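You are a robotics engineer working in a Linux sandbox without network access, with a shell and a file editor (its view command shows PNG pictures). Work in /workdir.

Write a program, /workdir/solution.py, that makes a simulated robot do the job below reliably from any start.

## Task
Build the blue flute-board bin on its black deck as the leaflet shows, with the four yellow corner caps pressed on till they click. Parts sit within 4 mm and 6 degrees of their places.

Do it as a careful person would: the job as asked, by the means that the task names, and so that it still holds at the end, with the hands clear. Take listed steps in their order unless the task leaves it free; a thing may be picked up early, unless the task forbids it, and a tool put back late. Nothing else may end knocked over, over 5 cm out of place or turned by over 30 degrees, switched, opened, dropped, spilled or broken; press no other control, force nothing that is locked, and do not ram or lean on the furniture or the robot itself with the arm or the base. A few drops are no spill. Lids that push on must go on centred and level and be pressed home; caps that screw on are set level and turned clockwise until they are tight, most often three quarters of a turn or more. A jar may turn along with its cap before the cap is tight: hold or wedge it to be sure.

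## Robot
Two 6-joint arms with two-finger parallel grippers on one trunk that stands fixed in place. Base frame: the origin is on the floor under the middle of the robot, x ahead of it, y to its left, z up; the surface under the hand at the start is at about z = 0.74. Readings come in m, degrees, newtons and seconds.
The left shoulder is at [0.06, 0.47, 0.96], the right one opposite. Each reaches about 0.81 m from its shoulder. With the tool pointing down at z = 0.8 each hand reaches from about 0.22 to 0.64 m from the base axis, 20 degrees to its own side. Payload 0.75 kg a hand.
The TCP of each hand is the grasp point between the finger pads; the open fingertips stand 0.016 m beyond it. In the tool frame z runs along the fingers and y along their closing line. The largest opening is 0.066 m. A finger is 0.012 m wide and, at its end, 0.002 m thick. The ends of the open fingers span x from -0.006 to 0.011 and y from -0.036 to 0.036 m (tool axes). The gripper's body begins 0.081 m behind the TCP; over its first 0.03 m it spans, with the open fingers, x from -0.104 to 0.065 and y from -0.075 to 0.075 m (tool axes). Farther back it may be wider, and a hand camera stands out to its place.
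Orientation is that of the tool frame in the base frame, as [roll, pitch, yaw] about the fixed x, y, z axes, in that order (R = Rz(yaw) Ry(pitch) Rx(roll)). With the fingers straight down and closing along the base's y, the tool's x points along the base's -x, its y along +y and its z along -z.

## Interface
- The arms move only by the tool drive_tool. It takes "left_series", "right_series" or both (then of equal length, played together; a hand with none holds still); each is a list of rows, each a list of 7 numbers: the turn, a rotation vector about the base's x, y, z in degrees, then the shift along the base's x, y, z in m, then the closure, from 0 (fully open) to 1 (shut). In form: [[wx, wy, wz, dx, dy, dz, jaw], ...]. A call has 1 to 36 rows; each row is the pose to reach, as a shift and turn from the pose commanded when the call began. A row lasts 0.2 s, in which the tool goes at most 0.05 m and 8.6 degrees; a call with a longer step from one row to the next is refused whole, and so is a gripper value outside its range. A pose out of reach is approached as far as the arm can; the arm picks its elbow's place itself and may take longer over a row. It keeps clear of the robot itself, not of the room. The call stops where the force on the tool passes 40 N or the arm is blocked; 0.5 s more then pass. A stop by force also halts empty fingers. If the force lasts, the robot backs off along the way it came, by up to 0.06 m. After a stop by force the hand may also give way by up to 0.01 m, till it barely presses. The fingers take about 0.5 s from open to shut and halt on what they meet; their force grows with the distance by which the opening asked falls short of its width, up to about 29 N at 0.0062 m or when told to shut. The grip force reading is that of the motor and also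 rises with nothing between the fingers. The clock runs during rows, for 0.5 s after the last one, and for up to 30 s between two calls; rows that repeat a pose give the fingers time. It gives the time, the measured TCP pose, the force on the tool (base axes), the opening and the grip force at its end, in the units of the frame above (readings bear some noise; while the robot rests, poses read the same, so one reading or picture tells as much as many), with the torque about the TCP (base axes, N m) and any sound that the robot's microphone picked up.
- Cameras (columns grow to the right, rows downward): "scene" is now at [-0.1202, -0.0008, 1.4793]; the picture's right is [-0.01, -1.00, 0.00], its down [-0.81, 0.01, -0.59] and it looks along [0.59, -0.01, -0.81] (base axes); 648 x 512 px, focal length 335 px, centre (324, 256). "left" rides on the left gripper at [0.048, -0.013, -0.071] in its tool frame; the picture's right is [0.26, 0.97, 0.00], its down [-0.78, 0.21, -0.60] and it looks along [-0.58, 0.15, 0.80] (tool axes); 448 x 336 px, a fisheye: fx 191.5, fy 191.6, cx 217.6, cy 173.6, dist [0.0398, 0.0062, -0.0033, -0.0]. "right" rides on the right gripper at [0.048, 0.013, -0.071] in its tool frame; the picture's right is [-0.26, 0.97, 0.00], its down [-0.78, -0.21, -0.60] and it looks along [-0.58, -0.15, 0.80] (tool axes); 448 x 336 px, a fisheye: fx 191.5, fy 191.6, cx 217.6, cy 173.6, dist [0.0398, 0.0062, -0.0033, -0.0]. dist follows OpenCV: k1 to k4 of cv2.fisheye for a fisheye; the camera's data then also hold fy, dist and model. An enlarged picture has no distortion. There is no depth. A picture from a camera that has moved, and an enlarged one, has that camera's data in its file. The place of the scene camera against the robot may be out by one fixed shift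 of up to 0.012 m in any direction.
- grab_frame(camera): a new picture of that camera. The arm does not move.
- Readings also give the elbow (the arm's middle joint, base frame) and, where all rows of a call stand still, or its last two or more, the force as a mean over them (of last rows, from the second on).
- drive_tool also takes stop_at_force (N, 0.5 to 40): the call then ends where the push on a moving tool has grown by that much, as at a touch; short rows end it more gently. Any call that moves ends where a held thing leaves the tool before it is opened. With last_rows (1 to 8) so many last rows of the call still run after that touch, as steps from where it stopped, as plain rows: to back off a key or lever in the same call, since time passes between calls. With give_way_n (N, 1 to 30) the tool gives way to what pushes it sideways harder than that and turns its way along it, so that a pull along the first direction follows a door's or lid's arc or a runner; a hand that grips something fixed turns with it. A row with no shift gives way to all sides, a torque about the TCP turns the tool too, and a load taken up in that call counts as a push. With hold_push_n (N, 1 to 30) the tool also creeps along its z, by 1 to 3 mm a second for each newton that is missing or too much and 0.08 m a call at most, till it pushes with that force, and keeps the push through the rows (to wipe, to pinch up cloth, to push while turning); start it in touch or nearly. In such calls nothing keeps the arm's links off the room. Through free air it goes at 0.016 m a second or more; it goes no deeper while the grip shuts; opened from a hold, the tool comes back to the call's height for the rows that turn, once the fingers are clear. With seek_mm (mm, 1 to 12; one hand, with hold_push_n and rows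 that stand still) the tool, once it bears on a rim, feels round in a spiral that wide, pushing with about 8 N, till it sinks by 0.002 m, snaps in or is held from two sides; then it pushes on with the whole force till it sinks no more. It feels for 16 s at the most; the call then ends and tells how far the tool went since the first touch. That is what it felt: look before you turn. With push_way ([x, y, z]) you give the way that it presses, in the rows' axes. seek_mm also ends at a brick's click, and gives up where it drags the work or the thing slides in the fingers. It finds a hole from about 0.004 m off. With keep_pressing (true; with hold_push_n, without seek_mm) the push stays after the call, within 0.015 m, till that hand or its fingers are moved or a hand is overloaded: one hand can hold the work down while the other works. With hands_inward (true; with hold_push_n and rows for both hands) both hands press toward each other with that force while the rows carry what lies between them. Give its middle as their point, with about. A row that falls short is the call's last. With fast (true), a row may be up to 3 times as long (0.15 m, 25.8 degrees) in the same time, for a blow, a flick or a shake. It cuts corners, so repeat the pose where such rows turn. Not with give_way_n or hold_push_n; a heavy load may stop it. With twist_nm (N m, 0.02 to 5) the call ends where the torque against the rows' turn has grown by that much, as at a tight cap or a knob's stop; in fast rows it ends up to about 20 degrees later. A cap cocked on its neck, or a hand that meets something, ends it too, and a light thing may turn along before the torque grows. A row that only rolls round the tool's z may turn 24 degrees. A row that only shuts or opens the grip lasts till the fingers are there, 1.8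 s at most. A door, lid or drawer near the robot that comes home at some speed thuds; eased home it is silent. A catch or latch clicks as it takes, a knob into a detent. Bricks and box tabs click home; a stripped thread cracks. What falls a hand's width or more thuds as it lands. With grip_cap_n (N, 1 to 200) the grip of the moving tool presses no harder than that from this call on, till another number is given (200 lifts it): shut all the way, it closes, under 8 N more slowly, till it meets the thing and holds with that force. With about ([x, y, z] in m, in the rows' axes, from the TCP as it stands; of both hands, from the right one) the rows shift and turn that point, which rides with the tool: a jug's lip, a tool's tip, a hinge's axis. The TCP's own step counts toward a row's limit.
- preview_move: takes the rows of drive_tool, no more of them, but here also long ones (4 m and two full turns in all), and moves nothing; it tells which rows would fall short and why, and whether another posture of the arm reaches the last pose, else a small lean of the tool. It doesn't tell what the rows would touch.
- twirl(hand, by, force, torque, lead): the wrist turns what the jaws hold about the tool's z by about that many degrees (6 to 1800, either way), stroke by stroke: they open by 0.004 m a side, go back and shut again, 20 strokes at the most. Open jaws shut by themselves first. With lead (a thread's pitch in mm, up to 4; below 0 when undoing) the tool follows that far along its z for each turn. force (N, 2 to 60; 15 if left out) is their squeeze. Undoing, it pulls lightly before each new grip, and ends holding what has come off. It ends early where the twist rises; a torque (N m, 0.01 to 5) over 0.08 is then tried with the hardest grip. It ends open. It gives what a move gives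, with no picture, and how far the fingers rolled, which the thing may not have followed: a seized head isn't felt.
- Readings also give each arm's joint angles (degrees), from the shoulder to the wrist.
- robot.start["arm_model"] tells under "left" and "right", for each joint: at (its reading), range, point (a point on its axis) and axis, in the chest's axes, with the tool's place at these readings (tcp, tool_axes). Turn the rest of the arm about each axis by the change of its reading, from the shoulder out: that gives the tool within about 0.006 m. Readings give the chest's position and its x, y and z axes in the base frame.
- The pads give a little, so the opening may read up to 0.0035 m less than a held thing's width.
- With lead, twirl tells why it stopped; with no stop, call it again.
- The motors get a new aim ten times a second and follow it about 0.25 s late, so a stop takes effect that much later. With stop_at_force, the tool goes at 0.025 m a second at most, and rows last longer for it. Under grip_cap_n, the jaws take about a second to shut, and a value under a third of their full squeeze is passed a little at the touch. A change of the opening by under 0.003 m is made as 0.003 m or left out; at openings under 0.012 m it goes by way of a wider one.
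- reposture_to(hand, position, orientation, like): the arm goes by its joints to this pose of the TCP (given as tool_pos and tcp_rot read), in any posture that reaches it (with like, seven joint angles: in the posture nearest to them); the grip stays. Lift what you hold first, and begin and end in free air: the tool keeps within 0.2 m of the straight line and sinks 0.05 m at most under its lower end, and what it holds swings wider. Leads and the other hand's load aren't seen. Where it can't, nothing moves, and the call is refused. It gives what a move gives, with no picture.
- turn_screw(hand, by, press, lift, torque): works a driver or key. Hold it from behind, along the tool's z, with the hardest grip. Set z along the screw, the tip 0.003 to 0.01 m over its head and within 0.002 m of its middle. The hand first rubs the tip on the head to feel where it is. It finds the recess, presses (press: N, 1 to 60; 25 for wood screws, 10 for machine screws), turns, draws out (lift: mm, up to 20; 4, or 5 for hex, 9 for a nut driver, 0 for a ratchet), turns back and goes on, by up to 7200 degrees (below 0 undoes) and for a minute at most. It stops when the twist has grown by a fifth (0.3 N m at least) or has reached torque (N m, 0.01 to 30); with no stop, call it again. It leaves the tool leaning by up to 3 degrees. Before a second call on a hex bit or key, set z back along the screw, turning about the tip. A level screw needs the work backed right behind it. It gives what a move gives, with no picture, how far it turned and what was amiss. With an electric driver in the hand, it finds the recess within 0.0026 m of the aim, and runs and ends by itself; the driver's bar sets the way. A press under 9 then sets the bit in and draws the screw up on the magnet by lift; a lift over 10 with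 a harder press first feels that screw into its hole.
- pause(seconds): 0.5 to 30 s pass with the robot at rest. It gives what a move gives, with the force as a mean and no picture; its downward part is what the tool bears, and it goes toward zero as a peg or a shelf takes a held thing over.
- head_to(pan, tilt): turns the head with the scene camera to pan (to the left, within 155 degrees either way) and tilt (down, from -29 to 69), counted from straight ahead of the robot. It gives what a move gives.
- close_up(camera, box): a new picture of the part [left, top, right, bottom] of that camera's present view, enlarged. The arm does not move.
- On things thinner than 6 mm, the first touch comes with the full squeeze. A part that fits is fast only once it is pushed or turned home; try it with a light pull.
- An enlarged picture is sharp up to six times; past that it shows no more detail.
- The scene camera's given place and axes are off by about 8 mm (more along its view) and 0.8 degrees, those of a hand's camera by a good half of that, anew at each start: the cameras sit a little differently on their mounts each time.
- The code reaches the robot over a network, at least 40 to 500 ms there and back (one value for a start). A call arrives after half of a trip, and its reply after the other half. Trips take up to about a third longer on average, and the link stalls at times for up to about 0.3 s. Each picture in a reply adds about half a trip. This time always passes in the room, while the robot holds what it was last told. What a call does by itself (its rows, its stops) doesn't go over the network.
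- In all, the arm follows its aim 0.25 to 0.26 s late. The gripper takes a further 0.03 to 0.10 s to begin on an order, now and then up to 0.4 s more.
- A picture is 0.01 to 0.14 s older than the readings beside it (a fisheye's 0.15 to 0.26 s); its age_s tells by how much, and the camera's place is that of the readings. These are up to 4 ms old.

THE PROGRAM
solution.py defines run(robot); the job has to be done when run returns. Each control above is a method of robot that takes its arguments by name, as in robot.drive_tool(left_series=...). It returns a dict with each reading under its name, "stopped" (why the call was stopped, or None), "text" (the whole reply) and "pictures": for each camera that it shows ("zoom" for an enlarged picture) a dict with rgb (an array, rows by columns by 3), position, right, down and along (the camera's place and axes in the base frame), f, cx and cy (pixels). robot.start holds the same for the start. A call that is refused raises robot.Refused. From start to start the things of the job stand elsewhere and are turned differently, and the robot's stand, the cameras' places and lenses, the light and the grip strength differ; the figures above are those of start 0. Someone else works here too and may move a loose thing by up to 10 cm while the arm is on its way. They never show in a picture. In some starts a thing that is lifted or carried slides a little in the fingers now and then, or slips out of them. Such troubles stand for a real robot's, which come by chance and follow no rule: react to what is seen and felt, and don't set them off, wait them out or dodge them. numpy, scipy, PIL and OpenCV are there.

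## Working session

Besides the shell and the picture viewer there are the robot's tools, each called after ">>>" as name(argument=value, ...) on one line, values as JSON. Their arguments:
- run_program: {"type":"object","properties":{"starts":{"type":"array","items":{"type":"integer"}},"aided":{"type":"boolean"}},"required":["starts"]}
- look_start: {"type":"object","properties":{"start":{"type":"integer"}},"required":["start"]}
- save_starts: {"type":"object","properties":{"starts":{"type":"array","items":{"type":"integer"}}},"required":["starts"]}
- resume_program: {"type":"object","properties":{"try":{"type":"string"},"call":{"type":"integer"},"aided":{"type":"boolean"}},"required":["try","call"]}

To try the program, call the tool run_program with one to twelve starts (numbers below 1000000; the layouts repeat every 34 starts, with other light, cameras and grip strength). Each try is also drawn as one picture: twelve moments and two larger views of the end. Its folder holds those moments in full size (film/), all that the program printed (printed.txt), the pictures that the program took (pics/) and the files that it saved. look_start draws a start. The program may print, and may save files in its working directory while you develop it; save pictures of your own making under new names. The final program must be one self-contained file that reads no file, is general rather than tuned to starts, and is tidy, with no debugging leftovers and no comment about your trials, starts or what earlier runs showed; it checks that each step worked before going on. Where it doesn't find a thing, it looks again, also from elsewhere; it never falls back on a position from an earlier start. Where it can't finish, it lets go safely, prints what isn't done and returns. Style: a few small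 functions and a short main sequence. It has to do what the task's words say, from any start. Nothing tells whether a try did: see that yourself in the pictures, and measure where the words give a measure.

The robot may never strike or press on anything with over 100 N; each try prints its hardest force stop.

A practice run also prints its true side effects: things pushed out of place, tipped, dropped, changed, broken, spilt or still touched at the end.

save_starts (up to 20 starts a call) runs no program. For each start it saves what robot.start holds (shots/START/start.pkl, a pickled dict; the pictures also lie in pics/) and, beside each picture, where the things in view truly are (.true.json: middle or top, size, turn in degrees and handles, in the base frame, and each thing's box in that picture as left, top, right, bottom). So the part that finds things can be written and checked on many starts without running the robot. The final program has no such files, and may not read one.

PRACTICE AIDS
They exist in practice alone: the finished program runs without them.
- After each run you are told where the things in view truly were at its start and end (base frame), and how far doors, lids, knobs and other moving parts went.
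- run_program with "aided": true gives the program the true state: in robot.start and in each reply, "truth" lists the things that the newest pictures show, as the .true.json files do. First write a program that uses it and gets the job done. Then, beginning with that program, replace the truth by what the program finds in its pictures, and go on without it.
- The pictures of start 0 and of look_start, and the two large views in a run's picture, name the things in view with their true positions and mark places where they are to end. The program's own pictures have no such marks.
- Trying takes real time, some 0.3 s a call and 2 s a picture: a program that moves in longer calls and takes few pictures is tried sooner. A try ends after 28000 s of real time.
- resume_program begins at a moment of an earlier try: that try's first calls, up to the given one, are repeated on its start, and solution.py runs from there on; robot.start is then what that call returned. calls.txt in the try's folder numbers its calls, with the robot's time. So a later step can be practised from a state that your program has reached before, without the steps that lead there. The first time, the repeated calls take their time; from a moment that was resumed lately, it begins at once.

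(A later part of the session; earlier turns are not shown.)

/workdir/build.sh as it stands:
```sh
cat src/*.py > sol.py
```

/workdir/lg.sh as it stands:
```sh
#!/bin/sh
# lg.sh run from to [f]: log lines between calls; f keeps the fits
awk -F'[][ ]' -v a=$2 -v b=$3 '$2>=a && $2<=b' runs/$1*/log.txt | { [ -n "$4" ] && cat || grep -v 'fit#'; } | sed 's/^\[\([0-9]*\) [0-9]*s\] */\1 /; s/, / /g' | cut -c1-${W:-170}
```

```bash
cd /workdir && cat src/g_planning.py src/h_handling.py src/i_main.py
```

```text
# ---------------------------------------------------------------- planning

FINGER_SKIN = FINGERS[0].skin(10)
GRIPPER_SKIN = np.vstack([GRIPPER.skin(14) * [1.08, 1.04, 1] + [0, 0, 4], box((36, 50, 68), (-28, -10, 10, 28), (-66, -95))])
GRIP_COST = 3.0
Way = namedtuple('Way', 'arm part grasp seat cost tilt', defaults=[0])


def has_room(poses, kind, heights):
    """Whether the gripper, open for that kind of part, stays above the relief at each pose."""
    finger = FINGER_SKIN + [0, kind.width / 2 + 10, 0]
    points = spread(np.float32(poses), np.float32(np.vstack([finger, finger * [1, -1, 1], GRIPPER_SKIN])))
    return (points[..., 2] - TABLE > read(heights, points)).all(-1)


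def strain(arm, poses):
    """What each pose costs the arm; infinite where it is out of reach."""
    costs, near = np.full(len(poses), np.inf), norm(arm.wrist(poses), axis=1) < 640
    if near.any():
        aims = arm.corrected(poses[near], inv(arm.error))
        span, (roll, pitch, twist) = norm(arm.wrist(aims), axis=1), abs(arm.inverse(aims)[:, 3:]).T
        cost = 2 * ramp(span, 555, 595) ** 2 + ramp(pitch, 40, 18) + ramp(roll, 45, 110) + 2 * ramp(twist, 80, 150)
        fine = (span > 160) & (span < 595) & (pitch > 18) & (pitch < 118) & (roll < 110) & (twist < 150)
        costs[near] = np.where(fine, cost, np.inf)
    return costs


def surroundings(rig, *without):
    """The relief of all that is not on the deck."""
    return np.maximum(rig.room, relief(t for t in rig.things if not (t.rides_on(rig.deck) or rig.holder(t) or t in without)))


def picks(rig, part):
    """The arms and grasps that can take a part, the deck aside; each with the tilt sideways that suits it best."""
    if rig.holder(part):
        return [Way(rig.holder(part), part, inv(part.T) @ rig.holder(part).hand.T, None, 0)]
    kind, heights, found = part.kind, surroundings(rig, part), []
    for arm, (grasp, cost) in itertools.product(rig.arms, kind.holds):
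        poses = part.T @ grasp @ spin(x=kind.tilts)
        costs = np.where(has_room(poses, kind, heights), cost + strain(arm, poses) + np.abs(kind.tilts) / 4, np.inf)
        if costs.min() < np.inf:
            found.append(Way(arm, part, grasp, None, costs.min(), kind.tilts[costs.argmin()]))
    return found


def ways_to(rig, kind, seats):
    """All ways to take a part of that kind and set it in one of the seats."""
    parts = [t for t in rig.all(kind) if rig.holder(t)] or [t for t in rig.all(kind) if t.parent is not rig.deck]
    places, built = np.concatenate([seat @ kind.twins for seat in seats]), relief(rig.on(rig.deck))
    return [way._replace(seat=seat) for part in parts for way in picks(rig, part)
            for seat in places[has_room(rig.deck.T @ places @ way.grasp, kind, built)]]


def costs_with(ways, decks):
    """What each way costs with the deck at each of the poses."""
    known = {}
    for way in ways:
        tool = way.seat @ shift(z=way.part.kind.gates[0]) @ way.grasp
        key = way.arm, (tool.round(2) + 0.0).tobytes()
        if key not in known:
            known[key] = np.float32(strain(way.arm, decks @ tool))
        yield way.cost + known[key]


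def best_way(rig, ways, deck):
    """The cheapest way that has room both at the part and at its seat with the deck at that pose, and its cost."""
    costs, built, around = np.ravel(list(costs_with(ways, deck[None]))), relief(rig.on(rig.deck)), surroundings(rig)
    for k in np.argsort(costs)[:np.isfinite(costs).sum()]:
        way = ways[k]
        if (has_room(deck @ way.seat @ way.grasp, way.part.kind, around)
                and has_room(rig.deck.T @ inv(deck) @ way.part.T @ way.grasp, way.part.kind, built)):
            return way, costs[k]
    return None, np.inf


def gaps(poses, points, mask):
    """How far the points stay from the mask under each pose."""
    chart = distances(mask)
    return np.concatenate([read(chart, spread(some, points)).min(1) for some in np.array_split(poses, 20)])


def footprint(kind):
    low, high = kind.shape.corners.min(0), kind.shape.corners.max(0)
    return box(*(np.linspace(low[k], high[k], int((high - low)[k] / 22) + 2) for k in (0, 1)), (0,))


def deck_poses(rig):
    """The deck's present pose and all others that have room, with a price for coming near other things."""
    own, points = relief([rig.deck]) > 0, footprint(DECK)
    fixed = relief(rig.on(*rig.all(STAND)) + rig.on(*rig.all(RACK))) > 0
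    barred = fixed | (grown(rig.floor | own, 16) == 0) | (rig.room > 0)
    poses = on_table(*box(range(210, 700, 18), range(-400, 450, 18), range(0, 360, 9)).T)
    poses = poses[read(distances(barred), poses[:, :3, 3]) > 85]
    poses = np.concatenate([[rig.deck.T], poses[gaps(poses, points, barred) > 7]])
    to_fixed, to_loose = gaps(poses, points, barred), gaps(poses, points, relief(rig.loose()) > 0)
    return poses, 1.5 * ramp(to_fixed, 30, 5) + ramp(to_loose, 30, 5) + 6 * (to_loose < 5)


def handles(rig):
    """The ways to take hold of the deck, by a sill or by a part that is in it."""
    found = []
    for part in rig.on(rig.deck):
        heights = relief(t for t in rig.on(rig.deck) if t is not part)
        found += [Way(arm, part, grasp, inv(rig.deck.T) @ part.T, cost) for grasp, cost in part.kind.handles
                  if has_room(part.T @ grasp, part.kind, heights) for arm in rig.arms if not rig.on(arm.grip)]
    return found


def drag_graph(rig, poses, prices, holds):
    """Nodes are the deck's poses, first at rest and then once for each handle; links take hold, drag or let go."""
    count, around, links = len(poses), surroundings(rig), []
    marks = np.hstack([poses[:, :2, 3], 120 * poses[:, :2, 0]])
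    pairs = cKDTree(marks).query_pairs(28, output_type='ndarray')
    a, b = np.vstack([pairs, pairs[:, ::-1]]).T
    lengths = norm(marks[a] - marks[b], axis=1) / 200
    for k, way in enumerate(holds, 1):
        tools = poses @ way.seat @ way.grasp
        costs = strain(way.arm, tools)
        for some in np.array_split(np.flatnonzero(np.isfinite(costs)), 10):
            costs[some[~has_room(tools[some], way.part.kind, around)]] = np.inf
        fine = np.isfinite(costs)
        nodes, steps = np.flatnonzero(fine), fine[a] & fine[b]
        links += [(GRIP_COST + (way.cost + costs[nodes]) / 2, nodes, k * count + nodes),
                  (0.01 + prices[nodes], k * count + nodes, nodes),
                  (lengths[steps] * (1 + 3 * prices + costs)[b[steps]], k * count + a[steps], k * count + b[steps])]
    weights, sources, targets = (np.concatenate(column) for column in zip(*links))
    return csr_matrix((weights, (sources, targets)), shape=[count * (len(holds) + 1)] * 2)


def best_drag(rig, ways):
    """The handle and path of the first drag toward the best pose for the open seats; none if the deck is there."""
    (poses, prices), holds = deck_poses(rig), handles(rig)
    efforts, before = dijkstra(drag_graph(rig, poses, prices, holds), indices=0, return_predecessors=True)
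    goals = np.flatnonzero(np.isfinite(efforts[:len(poses)]))
    goals = goals[::len(goals) // 2500 + 1]
    by_seat = {}
    for way, costs in zip(ways, costs_with(ways, poses[goals])):
        key = tuple(way.seat[:3, 3].round())
        by_seat[key] = np.minimum(by_seat.get(key, np.inf), costs)
    costs = np.array(list(by_seat.values()))
    totals = efforts[goals] + costs.min(0) + np.minimum(costs - np.nan_to_num(costs.min(0)), GRIP_COST).sum(0)
    for node in goals[np.argsort(totals)[:min(300, np.isfinite(totals).sum())]]:
        if best_way(rig, ways, poses[node])[0]:
            trail = []
            while node > 0:
                trail, node = [divmod(node, len(poses))] + trail, before[node]
            first = list(itertools.takewhile(lambda step: step[0], trail))
            return (holds[first[0][0] - 1], poses[[step[1] for step in first]]) if first else (None, None)
    raise Trouble('the deck cannot be brought within reach')


def way_aside(rig, part, path):
    """A way to lay a small part down well away from the deck's path and from all other things."""
    busy = (surroundings(rig, part) > 0) | ~rig.floor
    busy[tuple(cells(spread(path, footprint(DECK))).reshape(-1, 2).T[::-1])] = True
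    spots = on_table(*box(range(220, 700, 20), range(-640, 660, 20), range(0, 360, 30)).T)
    room = gaps(spots, footprint(part.kind), busy)
    spots, prices = spots[room > 15], (4 * ramp(room, 60, 15) + 4 * ramp(abs(spots[:, 1, 3]), 450, 100))[room > 15]
    built, around = relief(rig.on(rig.deck)), np.maximum(surroundings(rig, part), relief(rig.on(rig.deck)))
    for way in sorted(picks(rig, part), key=lambda way: way.cost):
        costs = prices + strain(way.arm, spots @ way.grasp)
        for spot in spots[np.argsort(costs)[:min(50, np.isfinite(costs).sum())]]:
            if has_room(part.T @ way.grasp, part.kind, built) and has_room(spot @ way.grasp, part.kind, around):
                return way._replace(seat=spot)
    return None


def in_the_way(rig, path):
    """The small parts that the deck would push on its path."""
    points = spread(path, footprint(DECK))
    return [part for part in rig.loose() if read(relief([part]), points).any()]


# ---------------------------------------------------------------- handling

HAND_DOUBT, FIRST_DOUBT, MOUNT_DOUBT = (3, 3, 3, 1, 1, 1), (15, 15, 12, 4, 4, 4), (4, 4, 8, 0.5, 0.5, 0.5)
HELD_DOUBT, SEATED_DOUBT = (3, 0.7, 3, 0.8, 3, 0.8), (0.2, 0.2, 0.3, 0.5, 0.5, 0.3)
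CEILING = TABLE + 150
SEEN, WELL_SEEN = 0.42, 0.6


def calibrate(arm):
    """Finds how the hand's camera sits from the fingers in its picture, over a background that shows them."""
    nominal = arm.camera.local
    arm.anchor()
    for step in (0, 50, 50, 50):
        arm.move(shift(y=step * np.sign(arm.shoulder[1])) @ arm.hand.T)
        matches = arm.rig.fit([arm.rig.picture(arm.camera)], arm.fingers, {arm.camera: MOUNT_DOUBT}, 12)
        if all(share(matches, finger) > 0.5 for finger in arm.fingers):
            return
        arm.camera.local = nominal


def get_bearings(arm):
    """Finds where the hand truly is from all that its camera sees; returns the picture."""
    rig = arm.rig
    picture, lying = rig.picture(arm.camera), [thing for thing in rig.things if not rig.holder(thing)]
    for reach in (30, 10):
        rig.fit([picture], lying, {arm.hand: FIRST_DOUBT}, reach)
    return picture


def between_jaws(T):
    """What the shut jaws leave of a small pose in the tool's axes: a slide and a turn along their faces."""
    return pose(T[:3, 3] * [1, 0, 1], turn_between(np.eye(4), T) * [0, 1, 0])


def look(arm, groups, spots, reach=0, others=(), also=()):
    """Measures the hand, what it holds and some groups of things in close views of the spots; each group must show."""
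    rig, bodies = arm.rig, [*itertools.chain(*groups), *others]
    pictures = [rig.picture(arm.camera), rig.picture(arm.camera, spots), rig.picture(rig.scene, spots)]
    posts = [post for post in rig.all(POST) if post in bodies and post.parent is rig.deck]
    rig.accept({arm.grip: between_jaws(arm.grip.local), **{post: post.seat for post in posts}})
    free = {arm.hand: HAND_DOUBT, arm.grip: HELD_DOUBT, **doubts(rig, bodies), **dict.fromkeys(posts, SEATED_DOUBT), **dict(also)}
    best = before = {body: body.local for body in free}
    best_share = SEEN
    for wide, more in ((reach, 1), (10, 2), (25, 4)):
        matches = rig.fit(pictures, bodies, {body: [d * more if d >= 1 else d for d in free[body]] for body in free}, wide)
        least = min(share(matches, *group) for group in groups)
        if least > best_share:
            best, best_share = {body: body.local for body in free}, least + 0.1
        rig.accept(before)
        if least > WELL_SEEN:
            break
    rig.accept(best)
    if best is before:
        raise Trouble(f'the {min(groups, key=lambda group: share(matches, *group))[0].name} is not where it was')


def travel(arm, T):
    """Goes up, across and down, so that the fingers and what they hold clear everything."""
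    hanging = arm.hand.T[2, 3] - corners_of(*arm.fingers, *arm.rig.on(arm.grip))[:, 2].min()
    for stop in (raised(arm.hand.T, CEILING + hanging), raised(T, CEILING + hanging), T):
        if norm(stop - arm.hand.T) > 3:
            arm.move(stop)
        arm.anchor()


def park(arm):
    side = np.sign(arm.shoulder[1])
    rest = placed(grip_pose(-20 * side), (280, 560 * side, 1080))
    if norm(rest - arm.hand.T) > 20:
        travel(arm, rest)


def look_around(rig):
    """Seeks the things that are missing with the hands' cameras, from one place after another."""
    for (x, y, towards), arm in itertools.product([(330, 220, -100), (480, 260, -45), (330, 440, -70)], rig.arms[::-1]):
        if missing(rig) and not rig.on(arm.grip):
            side = np.sign(arm.shoulder[1])
            arm.open_to(OPENING)
            travel(arm, placed(grip_pose(towards * side), (x, y * side, 980)))
            find_missing(rig, TopView([get_bearings(arm)]))
            park(arm)


def grip(arm, part, grasp):
    """Comes down on a part, looking again as it nears, and shuts the fingers on it."""
    rig = arm.rig
    group = rig.on(rig.deck) if part.rides_on(rig.deck) else [part]
    near = [thing for thing in rig.things if thing not in group and norm((thing.T - part.T)[:2, 3]) < 250]
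    spots = apply(part.T @ grasp, box((-45, 45), (-30, 30), (-15, 45)))
    arm.open_to(part.kind.width + 20)
    travel(arm, raised(shift(z=60) @ part.T @ grasp, CEILING))
    get_bearings(arm)
    look(arm, [group], spots, 8, near)
    for height in (30, 0):
        arm.settle(shift(z=height) @ part.T @ grasp, 1.5)
        look(arm, [group], spots, 5 * (height > 0), near)
    arm.settle(part.T @ grasp, 1)
    arm.open_to(0)
    arm.grip.local = np.eye(4)
    if abs(arm.opening - part.kind.width + 1) > 2.5:
        raise Trouble(f'the {part.name} is not between the fingers')


def let_go(arm, kind):
    arm.open_to(kind.width + 18)
    arm.move(shift(z=40) @ arm.hand.T, 12)


def take(way):
    arm, part = way.arm, way.part
    grip(arm, part, way.grasp @ spin(x=way.tilt))
    part.parent, part.local = arm.grip, between_jaws(inv(arm.hand.T) @ part.T @ way.grasp) @ inv(way.grasp)
    arm.move(shift(z=45) @ arm.hand.T, 8)
    look(arm, [[part]], corners_of(part), 6)


def carry_to(arm, part, T):
    """Where the hand must be for the part to be at T."""
    return T @ inv(part.T) @ arm.hand.T


def lay_down(arm, part, spot):
    travel(arm, carry_to(arm, part, spot @ shift(z=40)))
    get_bearings(arm)
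    look(arm, [[part]], corners_of(part), 6)
    arm.move(carry_to(arm, part, spot @ shift(z=8)), 8)
    arm.move(carry_to(arm, part, spot @ shift(z=-6)), 2, free=False)
    part.parent, part.local = None, spot
    let_go(arm, part.kind)


def place_of(rig, seat):
    """Where a seat on the deck is, shifted as the tops of the posts beside it lean."""
    beside = [post for post in rig.all(POST) if post.parent is rig.deck and norm((post.seat - seat)[:2, 3]) < 110]
    leans = [(post.local - post.seat)[:2] @ [0, 0, 112, 1] for post in beside]
    return rig.deck.T @ shift(*np.mean(leans or [(0, 0)], 0)) @ seat


def over(arm, part, seat, height):
    return carry_to(arm, part, place_of(arm.rig, seat) @ shift(z=height))


def offset(arm, part, seat, reach=0):
    """How far each corner of a held part's foot is from where it belongs, in the seat's axes."""
    rig, foot = arm.rig, part.kind.foot
    spots = np.vstack([apply(part.T, foot), apply(rig.deck.T @ seat @ shift(z=part.kind.gates[0]), foot)])
    look(arm, [[part], rig.on(rig.deck)], spots, reach)
    return apply(inv(place_of(rig, seat)) @ part.T, foot) - foot


def engage(arm, part, seat, gate):
    """Lines a held part up just above a gate, by sight, and lowers it till it has entered."""
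    for attempt in range(10):
        arm.move(over(arm, part, seat, gate + 20), 15)
        arm.move(over(arm, part, seat, gate + 4), 2)
        if abs(offset(arm, part, seat)[:, :2]).max() < 0.8 + 0.15 * attempt:
            arm.move(over(arm, part, seat, max(gate - 8, 2)), 2, free=False)
            if offset(arm, part, seat)[:, 2].max() < gate - 3:
                return
    raise Trouble(f'the {part.name} does not enter its seat')


def push_home(arm, part, seat):
    """Slides an entered part down and presses till it is seen to be home, and a cap till it clicks."""
    clicks = arm.rig.clicks
    if (inv(arm.rig.deck.T @ seat) @ part.T)[2, 3] > 8:
        arm.move(over(arm, part, seat, 3), 5, free=False)
    for force in (10, 18, 26, 32):
        arm.press(force)
        if offset(arm, part, seat, 4)[:, 2].max() < 2 and (part.kind is not CAP or arm.rig.clicks > clicks):
            return
    raise Trouble(f'the {part.name} does not go home')


def insert(arm, part, seat):
    rig = arm.rig
    travel(arm, over(arm, part, seat, part.kind.gates[0] + 35))
    get_bearings(arm)
    offset(arm, part, seat, 8)
    for gate in part.kind.gates:
        engage(arm, part, seat, gate)
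    push_home(arm, part, seat)
    others = rig.on(rig.deck)
    part.parent, part.local, part.seat = rig.deck, seat, seat
    let_go(arm, part.kind)
    try:
        look(arm, [[part], others], corners_of(part), also={part: (1.5, 1.5, 3, 1, 1, 1)})
    finally:
        part.local = seat


def drag(way, path):
    """Slides the deck along a path by one of its handles."""
    arm, deck = way.arm, way.arm.rig.deck
    grip(arm, way.part, way.grasp)
    held = inv(deck.T) @ arm.hand.T
    joints = np.array([arm.joints, *(arm.joints_for(T @ held) for T in path[1:])])
    joints[1:-1] = (joints[:-2] + joints[1:-1] + joints[2:]) / 3
    arm.follow([a + (b - a) * t for a, b in zip(joints, joints[1:]) for t in (1 / 3, 2 / 3, 1)], free=False)
    arm.press(5)
    T = arm.hand.T @ inv(held)
    deck.local = on_table(*T[:2, 3], heading(T[:3, 0]))
    let_go(arm, way.part.kind)


# ---------------------------------------------------------------- the job

def open_seats(rig):
    """The kind of part that is next, and its seats that are still empty."""
    taken = [part.local[:3, 3] for part in rig.on(rig.deck) if part.parent]
    for kind, seats in STEPS:
        seats = [seat for seat in seats if all(norm(seat[:3, 3] - place) > 4 for place in taken)]
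        if seats:
            return kind, seats
    return None, []


def advance(rig, kind, seats):
    """Sets one part, or moves the deck or a small part in its way so that one can be set."""
    ways = ways_to(rig, kind, seats)
    if not ways:
        look_around(rig)
        raise Trouble(f'no {kind.name} can be taken')
    way, cost = best_way(rig, ways, rig.deck.T)
    handle, path = best_drag(rig, ways) if not way or cost > min(way.cost for way in ways) + 1.5 else (None, None)
    if not handle:
        if not rig.holder(way.part):
            take(way)
        return insert(way.arm, way.part, way.seat)
    for part in in_the_way(rig, path):
        aside = way_aside(rig, part, path)
        if aside and not rig.on(aside.arm.grip):
            take(aside)
            return lay_down(aside.arm, part, aside.seat)
    return drag(handle, path)


def back_off(rig):
    """After trouble, lifts each hand clear; it keeps a part that it has taken and opens on anything else."""
    for arm in rig.arms:
        for part in rig.on(arm.grip):
            if arm.opening < part.kind.width - 3:
                rig.things.remove(part)
        if not rig.on(arm.grip):
            arm.open_to(arm.opening + 15)


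def take_stock(rig):
    first = rig.floor is None
    for arm in rig.arms:
        park(arm)
    survey(rig)
    if first:
        look_around(rig)
    return open_seats(rig)


def run(robot):
    rig, troubles = Rig(robot), []
    for arm in rig.arms:
        calibrate(arm)
    for _ in range(70):
        try:
            kind, seats = take_stock(rig)
            if not seats:
                return print('The bin is built.')
            advance(rig, kind, seats)
        except Trouble as trouble:
            troubles.append(str(trouble))
            back_off(rig)
            if len(troubles) > 2:
                break
    print('Not finished:', troubles)
```

```bash
cd /workdir && sh build.sh && cat trace_run.py dbg.py ov.py && tail -5 runs/019_start2/calls.txt | cut -c1-200; ls runs/019_start2 | head -40
```

```text
"""runs sol.run with logging; resumes when RESUME is set"""
import os
os.environ['OMP_NUM_THREADS']=os.environ['OPENBLAS_NUM_THREADS']='1'
import sys,time,traceback,numpy as np,cv2,sol as S,dbg,off
from dbg import log
cv2.setNumThreads(1)
def v6(T): return np.r_[T[:3,3],S.turn_between(np.eye(4),T)].round(1).tolist()
def flat(T): return '(%.0f,%.0f,%.0f)'%(*T[:2,3],S.heading(T[:3,0]))
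def wrap(name,before=None,after=None):
    f=getattr(S,name)
    def g(*a,**k):
        if before: before(*a,**k)
        r=f(*a,**k)
        if after: after(r,*a,**k)
        return r
    setattr(S,name,g)
def way(w): return '%s %s %s lean %.0f head %.0f tilt %d cost %.1f'%(w.arm.side,w.part.name,flat(w.part.T),S.arccos(-w.grasp[2,2]),S.heading(-(w.part.T@w.grasp)[:3,0]),w.tilt,w.cost)
def check(rig):
    """compares the model with the truth, when aided"""
    tr=rig.robot.truth
    if not tr: return
    bad=[]; T=[(t,b) for t in tr for b in off.things_of([t])]; pairs=[]
    for t,b in T:
        c=[m for m in rig.things if m.shape is b.shape]
        if c: pairs.append((t,b,min(c,key=lambda m:S.norm(S.apply(m.T,m.shape.middle)-1000*np.array(t['centre'])))))
        else: bad.append('missing '+b.name)
    P=np.array([S.apply(m.T,m.shape.middle) for t,b,m in pairs]); Q=1000*np.array([t['centre'] for t,b,m in pairs]); ok=S.norm(P-Q,axis=1)<45
    for _ in range(3):
        R=S.Rotation.align_vectors((Q[ok]-Q[ok].mean(0))*[1,1,0],(P[ok]-P[ok].mean(0))*[1,1,0])[0]; E=R.apply(P-P[ok].mean(0))+Q[ok].mean(0)-Q; E[:,2]=P[:,2]-Q[:,2]; d=S.norm(E,axis=1); ok=d<max(5,np.median(d)*2)
    yaw=R.as_rotvec(degrees=True)[2]
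    for (t,b,m),e in zip(pairs,E):
        per={S.POST:360,S.CAP:1}.get(b.kind,180); a=(S.heading(m.T[:3,0])+yaw-t['yaw']+per/2)%per-per/2
        if S.norm(e)>4 or abs(a)>4 or t.get('tilt',0)>2: bad.append('%s%s e%s a%.0f tilt%s'%(b.name,flat(b.T),e.round().tolist(),a,t.get('tilt')))
    if bad: log('  DIFFERS',bad)
def trace():
    wrap('survey',lambda rig:dbg.keep(S,rig),lambda r,rig:check(rig))
    wrap('take',lambda w:log('TAKE',way(w)))
    wrap('drag',lambda w,p:log('DRAG',way(w),flat(p[0]),'->',flat(p[-1]),len(p)))
    wrap('lay_down',lambda arm,part,spot:log('LAY',part.name,flat(spot)))
    wrap('insert',lambda arm,part,seat:log('INSERT',part.name,flat(seat),'joints',arm.joints_for(S.over(arm,part,seat,0)).round().astype(int).tolist()))
    wrap('offset',None,lambda r,arm,part,seat,*a:log('  offset',v6(S.inv(S.place_of(arm.rig,seat))@part.T),'grip',v6(arm.grip.local)[::2],'lean',v6(S.inv(arm.rig.deck.T@seat)@S.place_of(arm.rig,seat))[:2],'Fz',arm.force[2]))
    p0=S.Arm.press; F=[]; y0=S.Arm.play
    def play(self,*a,**k): r=y0(self,*a,**k); F.append(self.force.tolist()); return r
    S.Arm.play=play
    def press(self,f): z=self.hand.T[2,3]; p0(self,f); log('  press',f,'sank %.1f'%(z-self.hand.T[2,3]),'F',F[-2],'opening %.1f'%self.opening)
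    S.Arm.press=press
    t0=S.Trouble.__init__
    def init(self,*a): t0(self,*a); log('TROUBLE',*a)
    S.Trouble.__init__=init
def run(robot,resume=None):
    trace()
    if resume:
        robot,rig=dbg.resume(S,robot,*resume); S.Rig.__new__=lambda *a:rig; S.Rig.__init__=lambda *a:None; S.calibrate=lambda a:None
    else: robot=dbg.hook(S,robot)
    try: S.run(robot)
    except Exception: log(traceback.format_exc()); raise
"""development helpers: logging, overlays, recording of fits, truth"""
import os,sys,time,pickle,io,numpy as np,cv2
np.set_printoptions(linewidth=200,suppress=True,precision=2)
LOG=[None]; N=[0]; P=[0]; CALLS=[0]; T0=time.time()
def log(*a):
    if LOG[0] is None: LOG[0]=open('log.txt','a',buffering=1)
    print('[%d %ds]'%(CALLS[0],time.time()-T0),*a,file=LOG[0])
def overlay(S,pic,bodies,solids,scale=1.5):
    im=cv2.resize(pic.rgb,None,fx=scale,fy=scale,interpolation=cv2.INTER_CUBIC); im=(255*(im/255.)**0.75).astype(np.uint8)
    e=S.Edges(pic,bodies,solids,False)
    if len(e.owner):
        f,s=e.contrasts(0); ok=((abs(f)<.8)&(s>.15)).any(1)
        for p,o in zip(e.pixels,ok): cv2.circle(im,tuple(((p+.5)*scale*16-8).astype(int)),13,(0,255,0) if o else (255,0,0),-1,cv2.LINE_AA,4)
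    return im
def row(ims):
    H=max(i.shape[0] for i in ims); return np.hstack([np.pad(i,((0,H-i.shape[0]),(0,0),(0,0))) for i in ims])
def shapes(S):
    out={}
    for k,v in vars(S).items():
        if isinstance(v,S.Shape): out[k]=v
        elif isinstance(v,S.Kind): out[k+'.shape']=v.shape
    out['F0'],out['F1']=S.FINGERS
    return out
def dump(S,name,pictures,bodies,free,solids,reach):
    names={id(v):k for k,v in shapes(S).items()}; order=[]
    def ix(b):
        if b is None: return None
        if not any(b is o for o in order): ix(b.parent); order.append(b)
        return [b is o for o in order].index(True)
    rec=dict(pictures=[(ix(p.camera),p.info) for p in pictures],bodies=[ix(b) for b in bodies],free=[(ix(b),d) for b,d in free.items()],solids=[ix(b) for b in solids],reach=reach)
    rec['tree']=[(b.name,names.get(id(b.shape)),b.colour,b.local,ix(b.parent),{k:v for k,v in vars(b).items() if k in ('gains',)}) for b in order]
    pickle.dump(rec,open(name,'wb'))
def load(S,name):
    rec=pickle.load(open(name,'rb')); sh=shapes(S); B=[]; run=os.path.dirname(os.path.dirname(name))
    for n,s,c,l,p,x in rec['tree']: b=S.Body(n,sh.get(s),c,l,None if p is None else B[p]); vars(b).update(x); B.append(b)
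    files=sorted((f for f in os.listdir(run+'/pics') if f.endswith('.png') and not f.startswith('000_')),key=lambda f:int(f.split('_')[0]))
    pics=[S.Picture(B[c],dict(d,rgb=cv2.imread(os.path.join(run,'pics',d['file'] if isinstance(d['file'],str) else files[d['file']]))[...,::-1].copy())) for c,d in rec['pictures']]
    return pics,[B[k] for k in rec['bodies']],{B[k]:d for k,d in rec['free']},[B[k] for k in rec['solids']],rec['reach']
def delta(S,A,B): D=S.inv(A)@B; return np.r_[D[:3,3],S.turn_between(np.eye(4),D)]
def hook(S,robot):
    f0=S.fit; p0=S.Picture.__init__; os.makedirs('ov',exist_ok=True)
    for k,d in robot.start.get('pictures',{}).items(): d['file']='000_%s.png'%k
    def init(self,camera,data): p0(self,camera,data); self.info={k:v for k,v in data.items() if k!='rgb'}
    S.Picture.__init__=init
    def fit(pictures,bodies,free,solids,reach=0):
        name='%03d'%N[0]; N[0]+=1; dump(S,'ov/%s.pkl'%name,pictures,bodies,free,solids,reach)
        before={b:b.local for b in free}; t=time.time(); r=f0(pictures,bodies,free,solids,reach); t=time.time()-t
        short=lambda b:b.name.split()[-1]
        log('fit#%s %.1fs'%(name,t),' '.join('%s=%.2f'%(short(b)[:2],S.share(r,b)) for b in r),'|',' '.join('%s[%s]'%(short(b),' '.join('%.1f'%v for v in delta(S,before[b],b.local))) for b in free if abs(delta(S,before[b],b.local)).max()>0.7))
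        return r
    S.fit=fit
    class R:
        start=robot.start; Refused=robot.Refused; truth=None
        def __getattr__(s,k):
            def call(**a):
                CALLS[0]+=1; o=getattr(robot,k)(**a)
                for c,d in (o.get('pictures') or {}).items(): d['file']=P[0]; P[0]+=1
                if o.get('truth'): R.truth=o['truth']
                if k in ('drive_tool','reposture_to'):
                    known=('stops so far','t:','left_','right_','left joints','right joints','chest','head')
                    extra=[l[:150] for l in o['text'].split('\n') if not l.startswith(known)]
                    if extra: log('  says',extra)
                return o
            return call
    return R()
def named(S):
    out=shapes(S); out.update({k:v for k,v in vars(S).items() if isinstance(v,S.Kind)}); return out
def keep(S,rig):
    names={id(v):k for k,v in named(S).items()}; names[id(rig.robot)]='robot'
    class Pk(pickle.Pickler):
        def persistent_id(s,o): return names.get(id(o))
    for c in (rig.scene,rig.left.camera,rig.right.camera): c.first.masks={}
    Pk(open('state_%d.pkl'%CALLS[0],'wb')).dump(rig); log('SURVEY')
def resume(S,robot,run,call):
    import glob
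    robot=hook(S,robot); CALLS[0]=call; names=named(S); names['robot']=robot
    class Un(pickle.Unpickler):
        def persistent_load(s,k): return names[k]
    rig=Un(open(glob.glob('/workdir/runs/%s*/state_%d.pkl'%(run,call))[0],'rb')).load()
    for t in rig.things:
        if t.parent is rig.deck and getattr(t,'seat',None) is None: t.seat=t.local
    return robot,rig
"""ov.py run fit-numbers...: refit and draw"""
import sys,glob,numpy as np,cv2,time,sol as S,dbg
run=glob.glob('runs/'+sys.argv[1]+'*')[0]; rows=[]; scale=1.2
for n in sys.argv[2:]:
    if n.startswith('x'): scale=float(n[1:]); continue
    pics,bodies,free,solids,reach=dbg.load(S,'%s/ov/%03d.pkl'%(run,int(n.rstrip('p')))); before={b:b.local for b in free}
    if not n.endswith('p'):
        t=time.time(); r=S.fit(pics,bodies,free,solids,reach); print(n,'%.2fs'%(time.time()-t),[(b.name,round(float(S.share(r,b)),2)) for b in r],[(b.name,dbg.delta(S,before[b],b.local).round(1).tolist()) for b in free])
    rows.append(dbg.row([dbg.overlay(S,p,bodies,solids,scale) for p in pics]))
W=max(r.shape[1] for r in rows); cv2.imwrite('v/m.png',np.vstack([np.pad(r,((0,0),(0,W-r.shape[1]),(0,0))) for r in rows])[...,::-1])
820 731.9 s drive_tool
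821 732.0 s close_up
822 732.1 s close_up
823 732.2 s close_up
824 735.0 s drive_tool
calls.txt
film
film.png
log.txt
ov
pics
printed.txt
solution.py
state_176.pkl
state_205.pkl
state_277.pkl
state_336.pkl
state_403.pkl
state_464.pkl
state_518.pkl
state_549.pkl
state_606.pkl
state_679.pkl
state_785.pkl
state_8.pkl
state_816.pkl
state_820.pkl
state_98.pkl
```

>>> resume_program(try="019_start2", call=785)

```text
start 2: the program ran to its end; ended at 946 s after 251 calls; force stops 0; side effects: fb edge1 is still touched; picture: runs/022_start2/film.png
truly, at the start (base frame, m): bin deck middle [0.449, 0.019, 0.754], turned 85.0 degrees; grooved corner post middle [0.48, -0.224, 0.806], turned -119.0 degrees; grooved corner post middle [0.454, -0.272, 0.806], turned -29.0 degrees; grooved corner post middle [0.427, -0.32, 0.806], turned -119.0 degrees; grooved corner post middle [0.4, -0.368, 0.806], turned -29.0 degrees; long bin wall middle [0.485, 0.31, 0.791], turned -58.0 degrees; edge channel middle [0.621, -0.188, 0.748], turned -91.0 degrees; long bin wall middle [0.527, 0.337, 0.791], turned -58.0 degrees; edge channel middle [0.241, -0.347, 0.748], turned 97.0 degrees; short bin wall middle [0.358, 0.23, 0.793], turned -58.0 degrees; short bin wall middle [0.401, 0.256, 0.793], turned -58.0 degrees; short bin wall middle [0.443, 0.283, 0.793], turned -58.0 degrees; corner cap middle [0.548, -0.147, 0.748], turned -173.0 degrees; corner cap middle [0.225, -0.071, 0.748], turned -163.0 degrees; corner cap middle [0.289, -0.131, 0.748], turned 161.0 degrees; corner cap middle [0.37, -0.141, 0.748], turned -24.0 degrees
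truly, at the end (base frame, m): bin deck middle [0.469, 0.071, 0.754], turned -151.0 degrees; grooved corner post middle [0.348, 0.083, 0.806], turned -60.0 degrees; grooved corner post middle [0.522, 0.181, 0.806], turned -151.0 degrees; grooved corner post middle [0.417, -0.039, 0.806], turned 29.0 degrees; grooved corner post middle [0.591, 0.06, 0.806], turned 119.0 degrees; long bin wall middle [0.435, 0.132, 0.811], turned 30.0 degrees; edge channel middle [0.505, 0.011, 0.85], turned -151.0 degrees; long bin wall middle [0.505, 0.011, 0.811], turned 30.0 degrees; edge channel middle [0.424, 0.13, 0.871], turned 30.0 degrees; short bin wall middle [0.469, 0.072, 0.791], turned -61.0 degrees; short bin wall middle [0.557, 0.12, 0.813], turned -60.0 degrees; short bin wall middle [0.382, 0.022, 0.813], turned -61.0 degrees; corner cap middle [0.548, -0.147, 0.748], turned -173.0 degrees; corner cap middle [0.225, -0.071, 0.748], turned -163.0 degrees; corner cap middle [0.289, -0.131, 0.748], turned 161.0 degrees; corner cap middle [0.37, -0.141, 0.748], turned -24.0 degrees
Not finished: ['the deck is not where it was', 'the channel does not enter its seat', 'the channel does not enter its seat']
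```

```bash
cd /workdir && W=200 ./lg.sh 022_start2 785 1100 | head -120
```

```text
785 SURVEY
788 TAKE right channel (251,-348,98) lean 30 head 98 tilt -12 cost 7.0
812 INSERT channel (0,-70,180) joints [72 58 48 -26 57 64]
819 TROUBLE the deck is not where it was
821 SURVEY
824 DRAG left short wall (384,77,-61) lean 10 head -61 tilt 0 cost 0.0 (471,126,-151) -> (480,50,-135) 5
848 press 5 sank 0.2 F [7.6 -13.9 14.7] opening 2.8
852 SURVEY
855 INSERT channel (0,-70,180) joints [62 60 47 -13 46 29]
861 offset [0.4 15.8 46.2 -1.6 0.5 -1.6] grip [1.5 -2.0 1.5] lean [0.3 0.0] Fz 4.3
866 offset [-0.3 1.1 18.5 0.1 0.9 0.0] grip [1.5 -1.6 1.9] lean [0.4 -0.0] Fz 3.0
871 offset [-0.5 0.8 19.8 -0.2 0.1 -0.1] grip [1.5 -1.6 1.9] lean [0.4 -0.1] Fz 3.5
875 offset [-0.1 1.5 14.6 0.1 1.5 0.3] grip [1.6 -2.3 4.0] lean [1.2 0.2] Fz 6.2
880 offset [3.3 2.1 21.7 -0.1 1.5 0.1] grip [-0.0 -1.5 5.7] lean [0.4 -0.1] Fz 4.1
885 offset [-1.6 1.3 21.5 0.1 0.4 -0.0] grip [1.1 -1.9 6.2] lean [0.3 -0.1] Fz 3.7
890 offset [-0.7 -0.8 22.5 -0.1 -0.2 0.2] grip [1.0 -2.0 6.0] lean [0.4 -0.1] Fz 4.9
894 offset [0.4 -0.5 8.6 -0.1 5.1 0.3] grip [-0.4 -1.6 11.6] lean [0.5 -0.0] Fz 3.6
899 offset [0.0 3.0 19.9 0.2 0.6 0.2] grip [-0.6 -1.5 11.9] lean [0.4 -0.3] Fz 4.4
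904 offset [0.7 -2.0 20.5 0.0 0.0 -0.2] grip [-0.5 -1.5 12.0] lean [0.4 -0.2] Fz 4.0
909 offset [-0.1 1.0 21.3 0.0 0.1 -0.1] grip [-0.5 -1.5 12.0] lean [0.4 -0.2] Fz 4.3
913 offset [0.4 0.3 10.6 0.1 3.9 0.0] grip [-1.6 -1.0 16.1] lean [0.3 -0.2] Fz 5.8
918 offset [-0.5 0.3 18.9 0.2 2.2 -0.0] grip [-2.1 -0.7 18.1] lean [0.3 -0.1] Fz 3.7
922 offset [-0.1 0.7 10.9 0.1 3.7 0.4] grip [-3.0 -0.2 22.3] lean [0.2 1.1] Fz 5.3
927 offset [-0.3 5.0 19.8 0.1 0.0 0.7] grip [-3.4 -0.1 21.8] lean [0.1 -0.2] Fz 3.3
927 TROUBLE the channel does not enter its seat
930 SURVEY
933 DRAG left short wall (410,-19,-46) lean 10 head -46 tilt 0 cost 0.0 (482,51,-136) -> (480,68,-153) 3
956 press 5 sank 1.1 F [-3.8 5.8 4.6] opening 2.8
960 SURVEY
963 INSERT channel (0,-70,180) joints [66 61 52 -54 37 78]
969 offset [2.4 -2.6 56.2 0.2 0.0 -1.1] grip [-2.9 -0.4 22.1] lean [0.3 0.1] Fz 3.6
974 offset [-0.0 0.8 20.4 -0.0 -0.1 0.4] grip [-2.9 -0.3 22.1] lean [-0.0 0.3] Fz 4.1
979 offset [-0.8 0.3 21.4 -0.1 0.2 0.1] grip [-2.9 -0.3 22.1] lean [0.0 0.3] Fz 4.2
983 offset [-0.6 1.2 15.0 -0.1 0.8 0.5] grip [-3.0 -0.3 23.4] lean [0.1 0.8] Fz 6.4
988 offset [0.8 0.7 19.3 -0.2 0.3 -0.0] grip [-3.0 -0.3 23.6] lean [-0.0 0.4] Fz 2.5
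992 offset [0.6 2.2 15.0 0.2 1.1 0.4] grip [-3.2 -0.2 24.9] lean [0.4 0.2] Fz 6.3
997 offset [0.2 2.1 19.6 0.4 0.2 0.1] grip [-3.3 -0.2 25.1] lean [-0.0 0.4] Fz 3.2
1002 offset [-1.6 0.7 20.5 -0.0 0.5 0.2] grip [-3.3 -0.1 25.2] lean [0.1 0.5] Fz 2.7
1007 offset [1.7 0.0 21.6 -0.0 -0.2 -0.2] grip [-3.3 -0.1 25.2] lean [0.1 0.5] Fz 3.2
1012 offset [0.1 1.6 21.2 0.3 -0.1 0.4] grip [-3.3 -0.1 25.1] lean [-0.0 0.5] Fz 2.7
1017 offset [0.2 -0.8 22.0 0.1 -0.2 -0.3] grip [-3.4 -0.1 24.9] lean [0.0 0.5] Fz 3.2
1021 offset [1.0 1.7 16.6 0.3 0.2 0.9] grip [-4.2 -1.0 25.5] lean [0.6 0.3] Fz 6.3
1026 offset [0.4 -0.1 20.8 -0.1 0.2 -0.1] grip [-3.9 -0.7 26.0] lean [-0.0 0.2] Fz 3.1
1030 offset [3.9 1.6 11.4 0.3 3.3 0.3] grip [-3.9 0.1 29.2] lean [0.2 1.2] Fz 5.3
1035 offset [-9.7 3.5 23.0 0.4 1.7 0.4] grip [-0.9 -5.5 31.1] lean [0.8 -0.2] Fz 5.3
1035 TROUBLE the channel does not enter its seat
```

View /workdir/runs/022_start2/film.png

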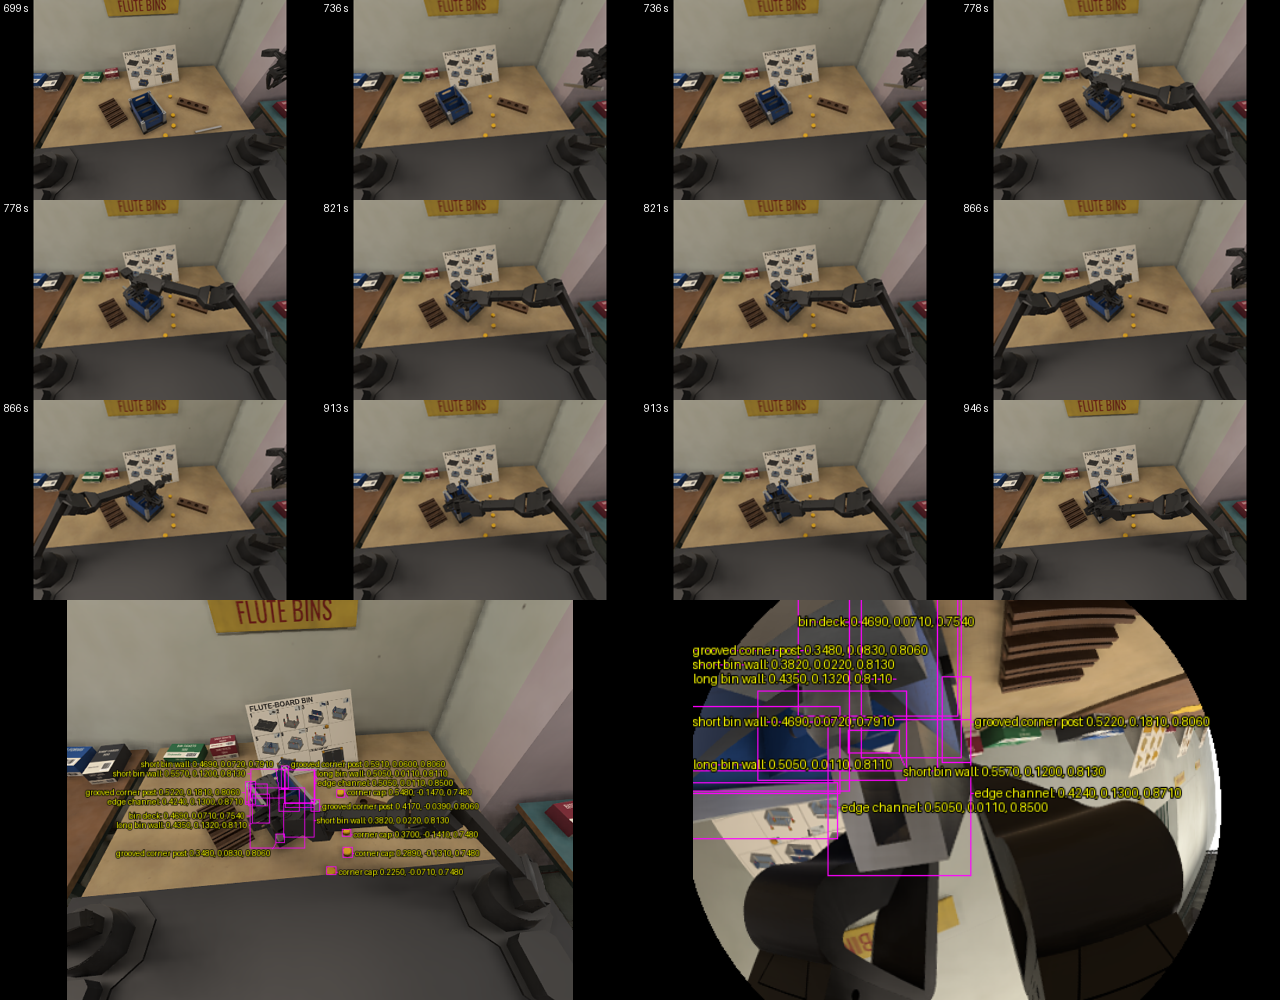

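```bash
cd /workdir && W=230 ./lg.sh 022_start2 855 925 f
```

```text
855 fit#018 0.7s ra=0.93 di=0.83 wa=0.78 wa=0.63 wa=0.84 wa=0.04 de=0.72 st=0.69 po=0.78 po=0.84 po=0.84 po=0.87 ca=0.78 ca=0.78 ca=0.72 ch=0.79 ca=0.48 | deck[-0.4 -0.8 0.2 0.1 0.0 -0.8]
855 INSERT channel (0,-70,180) joints [62 60 47 -13 46 29]
858 fit#019 0.2s ra=0.71 di=0.66 wa=0.11 wa=0.45 wa=0.31 wa=0.27 de=0.62 st=0.00 po=0.63 po=0.00 po=0.26 po=0.68 ca=0.00 ca=0.00 ca=0.00 ch=0.85 ca=0.00 | hand[2.2 17.0 5.5 3.1 -0.6 0.7]
858 fit#020 0.2s ra=0.72 di=0.65 wa=0.11 wa=0.45 wa=0.36 wa=0.27 de=0.65 st=0.00 po=0.63 po=0.00 po=0.26 po=0.65 ca=0.00 ca=0.00 ca=0.00 ch=0.86 ca=0.00 | 
861 fit#021 0.9s ch=0.75 de=0.71 di=0.77 wa=0.48 wa=0.89 wa=0.67 wa=0.60 po=0.71 po=0.00 po=0.66 po=0.79 ch=0.93 | hand[0.1 0.0 0.7 0.1 0.0 0.1] grip[0.8 0.2 -0.8 -0.6 1.0 -0.2]
861 offset [0.4 15.8 46.2 -1.6 0.5 -1.6] grip [1.5 -2.0 1.5] lean [0.3 0.0] Fz 4.3
866 fit#022 0.6s ch=0.77 de=0.71 di=0.86 wa=0.62 wa=0.74 wa=0.87 wa=0.79 po=0.70 po=0.00 po=0.92 po=0.73 ch=0.90 | hand[0.2 0.7 0.2 -0.3 0.0 -0.4]
866 offset [-0.3 1.1 18.5 0.1 0.9 0.0] grip [1.5 -1.6 1.9] lean [0.4 -0.0] Fz 3.0
871 fit#023 0.5s ch=0.77 de=0.71 di=0.86 wa=0.62 wa=0.70 wa=0.90 wa=0.77 po=0.73 po=0.00 po=0.91 po=0.73 ch=0.90 | 
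871 offset [-0.5 0.8 19.8 -0.2 0.1 -0.1] grip [1.5 -1.6 1.9] lean [0.4 -0.1] Fz 3.5
875 fit#024 0.5s ch=0.75 de=0.78 di=0.85 wa=0.63 wa=0.25 wa=0.81 wa=0.77 po=0.66 po=0.00 po=0.93 po=0.71 ch=0.90 | grip[0.1 0.2 -0.7 -0.4 2.1 -0.2] post[-0.1 0.1 0.2 -0.9 0.1 0.0]
875 offset [-0.1 1.5 14.6 0.1 1.5 0.3] grip [1.6 -2.3 4.0] lean [1.2 0.2] Fz 6.2
880 fit#025 0.5s ch=0.73 de=0.73 di=0.82 wa=0.64 wa=0.70 wa=0.75 wa=0.77 po=0.71 po=0.00 po=0.94 po=0.88 ch=0.93 | grip[-1.7 0.2 0.7 -0.4 1.7 -0.1]
880 offset [3.3 2.1 21.7 -0.1 1.5 0.1] grip [-0.0 -1.5 5.7] lean [0.4 -0.1] Fz 4.1
885 fit#026 0.5s ch=0.75 de=0.76 di=0.63 wa=0.68 wa=0.82 wa=0.83 wa=0.54 po=0.72 po=0.00 po=0.92 po=0.73 ch=0.91 | hand[-0.0 1.0 -0.3 -0.1 0.0 -0.2] grip[1.1 0.1 -0.3 -0.3 0.5 0.1]
885 offset [-1.6 1.3 21.5 0.1 0.4 -0.0] grip [1.1 -1.9 6.2] lean [0.3 -0.1] Fz 3.7
890 fit#027 0.5s ch=0.75 de=0.73 di=0.81 wa=0.69 wa=0.60 wa=0.71 wa=0.72 po=0.76 po=0.00 po=0.94 po=0.77 ch=0.91 | 
890 offset [-0.7 -0.8 22.5 -0.1 -0.2 0.2] grip [1.0 -2.0 6.0] lean [0.4 -0.1] Fz 4.9
894 fit#028 0.5s ch=0.73 de=0.81 di=0.72 wa=0.66 wa=0.59 wa=0.77 wa=0.66 po=0.65 po=0.00 po=0.92 po=0.61 ch=0.79 | grip[-1.5 0.2 0.3 -0.3 5.5 -0.1]
894 offset [0.4 -0.5 8.6 -0.1 5.1 0.3] grip [-0.4 -1.6 11.6] lean [0.5 -0.0] Fz 3.6
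899 fit#029 0.5s ch=0.73 de=0.74 di=0.73 wa=0.74 wa=0.57 wa=0.84 wa=0.58 po=0.78 po=0.00 po=0.94 po=0.73 ch=0.72 | hand[0.0 2.2 -0.7 -0.3 0.1 -0.2]
899 offset [0.0 3.0 19.9 0.2 0.6 0.2] grip [-0.6 -1.5 11.9] lean [0.4 -0.3] Fz 4.4
904 fit#030 0.5s ch=0.73 de=0.77 di=0.72 wa=0.72 wa=0.55 wa=0.74 wa=0.54 po=0.72 po=0.00 po=0.95 po=0.75 ch=0.78 | 
904 offset [0.7 -2.0 20.5 0.0 0.0 -0.2] grip [-0.5 -1.5 12.0] lean [0.4 -0.2] Fz 4.0
909 fit#031 0.5s ch=0.73 de=0.76 di=0.71 wa=0.74 wa=0.49 wa=0.71 wa=0.58 po=0.71 po=0.00 po=0.96 po=0.77 ch=0.76 | 
909 offset [-0.1 1.0 21.3 0.0 0.1 -0.1] grip [-0.5 -1.5 12.0] lean [0.4 -0.2] Fz 4.3
913 fit#032 0.5s ch=0.71 de=0.80 di=0.79 wa=0.69 wa=0.79 wa=0.86 wa=0.50 po=0.81 po=0.00 po=0.92 po=0.72 ch=0.60 | grip[-1.2 0.2 0.2 -0.2 4.1 0.1]
913 offset [0.4 0.3 10.6 0.1 3.9 0.0] grip [-1.6 -1.0 16.1] lean [0.3 -0.2] Fz 5.8
918 fit#033 0.5s ch=0.71 de=0.81 di=0.76 wa=0.79 wa=0.74 wa=0.79 wa=0.50 po=0.78 po=0.00 po=0.94 po=0.69 ch=0.69 | hand[0.1 1.8 -0.1 -0.2 0.1 -0.2] grip[-0.5 0.1 0.1 -0.2 2.0 0.4]
918 offset [-0.5 0.3 18.9 0.2 2.2 -0.0] grip [-2.1 -0.7 18.1] lean [0.3 -0.1] Fz 3.7
922 fit#034 0.5s ch=0.50 de=0.87 di=0.49 wa=0.84 wa=0.74 wa=0.25 wa=0.27 po=0.45 po=0.00 po=0.95 po=0.55 ch=0.54 | hand[0.9 1.5 -0.4 -0.4 0.1 -0.1] grip[-1.4 0.3 0.5 -0.4 2.4 -0.3] post[-0.1 -0.1 0.0 0.8 -0.2 0.0]
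922 fit#035 0.6s ch=0.73 de=0.88 di=0.47 wa=0.82 wa=0.76 wa=0.24 wa=0.27 po=0.47 po=0.00 po=0.96 po=0.56 ch=0.55 | hand[0.9 1.5 -0.5 -0.4 0.1 -0.1] grip[-1.0 0.2 0.2 0.2 4.2 0.2] post[-0.1 -0.1 -0.0 0.8 -0.2 -0.0]
922 offset [-0.1 0.7 10.9 0.1 3.7 0.4] grip [-3.0 -0.2 22.3] lean [0.2 1.1] Fz 5.3
```

```bash
cd /workdir && python ov.py 022_start2 27 28 x1.3
```

```text
27 0.56s [('channel', 0.75), ('deck', 0.73), ('divider', 0.81), ('short wall', 0.69), ('short wall', 0.6), ('long wall', 0.71), ('long wall', 0.72), ('post', 0.76), ('post', 0.0), ('post', 0.94), ('post', 0.77), ('channel', 0.91)] [('right hand', [0.1, 0.0, -0.1, -0.1, -0.1, 0.0]), ('grip', [-0.1, 0.1, -0.1, -0.2, -0.1, 0.0]), ('deck', [0.0, -0.0, 0.0, -0.0, -0.0, -0.0]), ('post', [0.0, -0.0, 0.0, 0.2, 0.3, -0.0]), ('post', [0.0, 0.0, 0.0, 0.0, 0.0, 0.0]), ('post', [-0.1, -0.2, -0.0, -0.1, -0.2, 0.0]), ('post', [-0.0, 0.1, 0.1, -0.1, 0.1, 0.0])]
28 0.52s [('channel', 0.73), ('deck', 0.81), ('divider', 0.72), ('short wall', 0.66), ('short wall', 0.59), ('long wall', 0.77), ('long wall', 0.66), ('post', 0.65), ('post', 0.0), ('post', 0.92), ('post', 0.61), ('channel', 0.79)] [('right hand', [0.1, 0.3, -0.1, -0.1, 0.0, -0.1]), ('grip', [-1.5, 0.2, 0.3, -0.3, 5.5, -0.1]), ('deck', [-0.0, 0.0, -0.0, 0.0, -0.0, 0.0]), ('post', [0.1, -0.0, 0.0, 0.2, 0.3, -0.0]), ('post', [0.0, 0.0, 0.0, 0.0, 0.0, 0.0]), ('post', [-0.1, -0.2, -0.0, -0.2, -0.2, 0.0]), ('post', [-0.0, 0.1, -0.1, -0.3, -0.1, 0.0])]
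```

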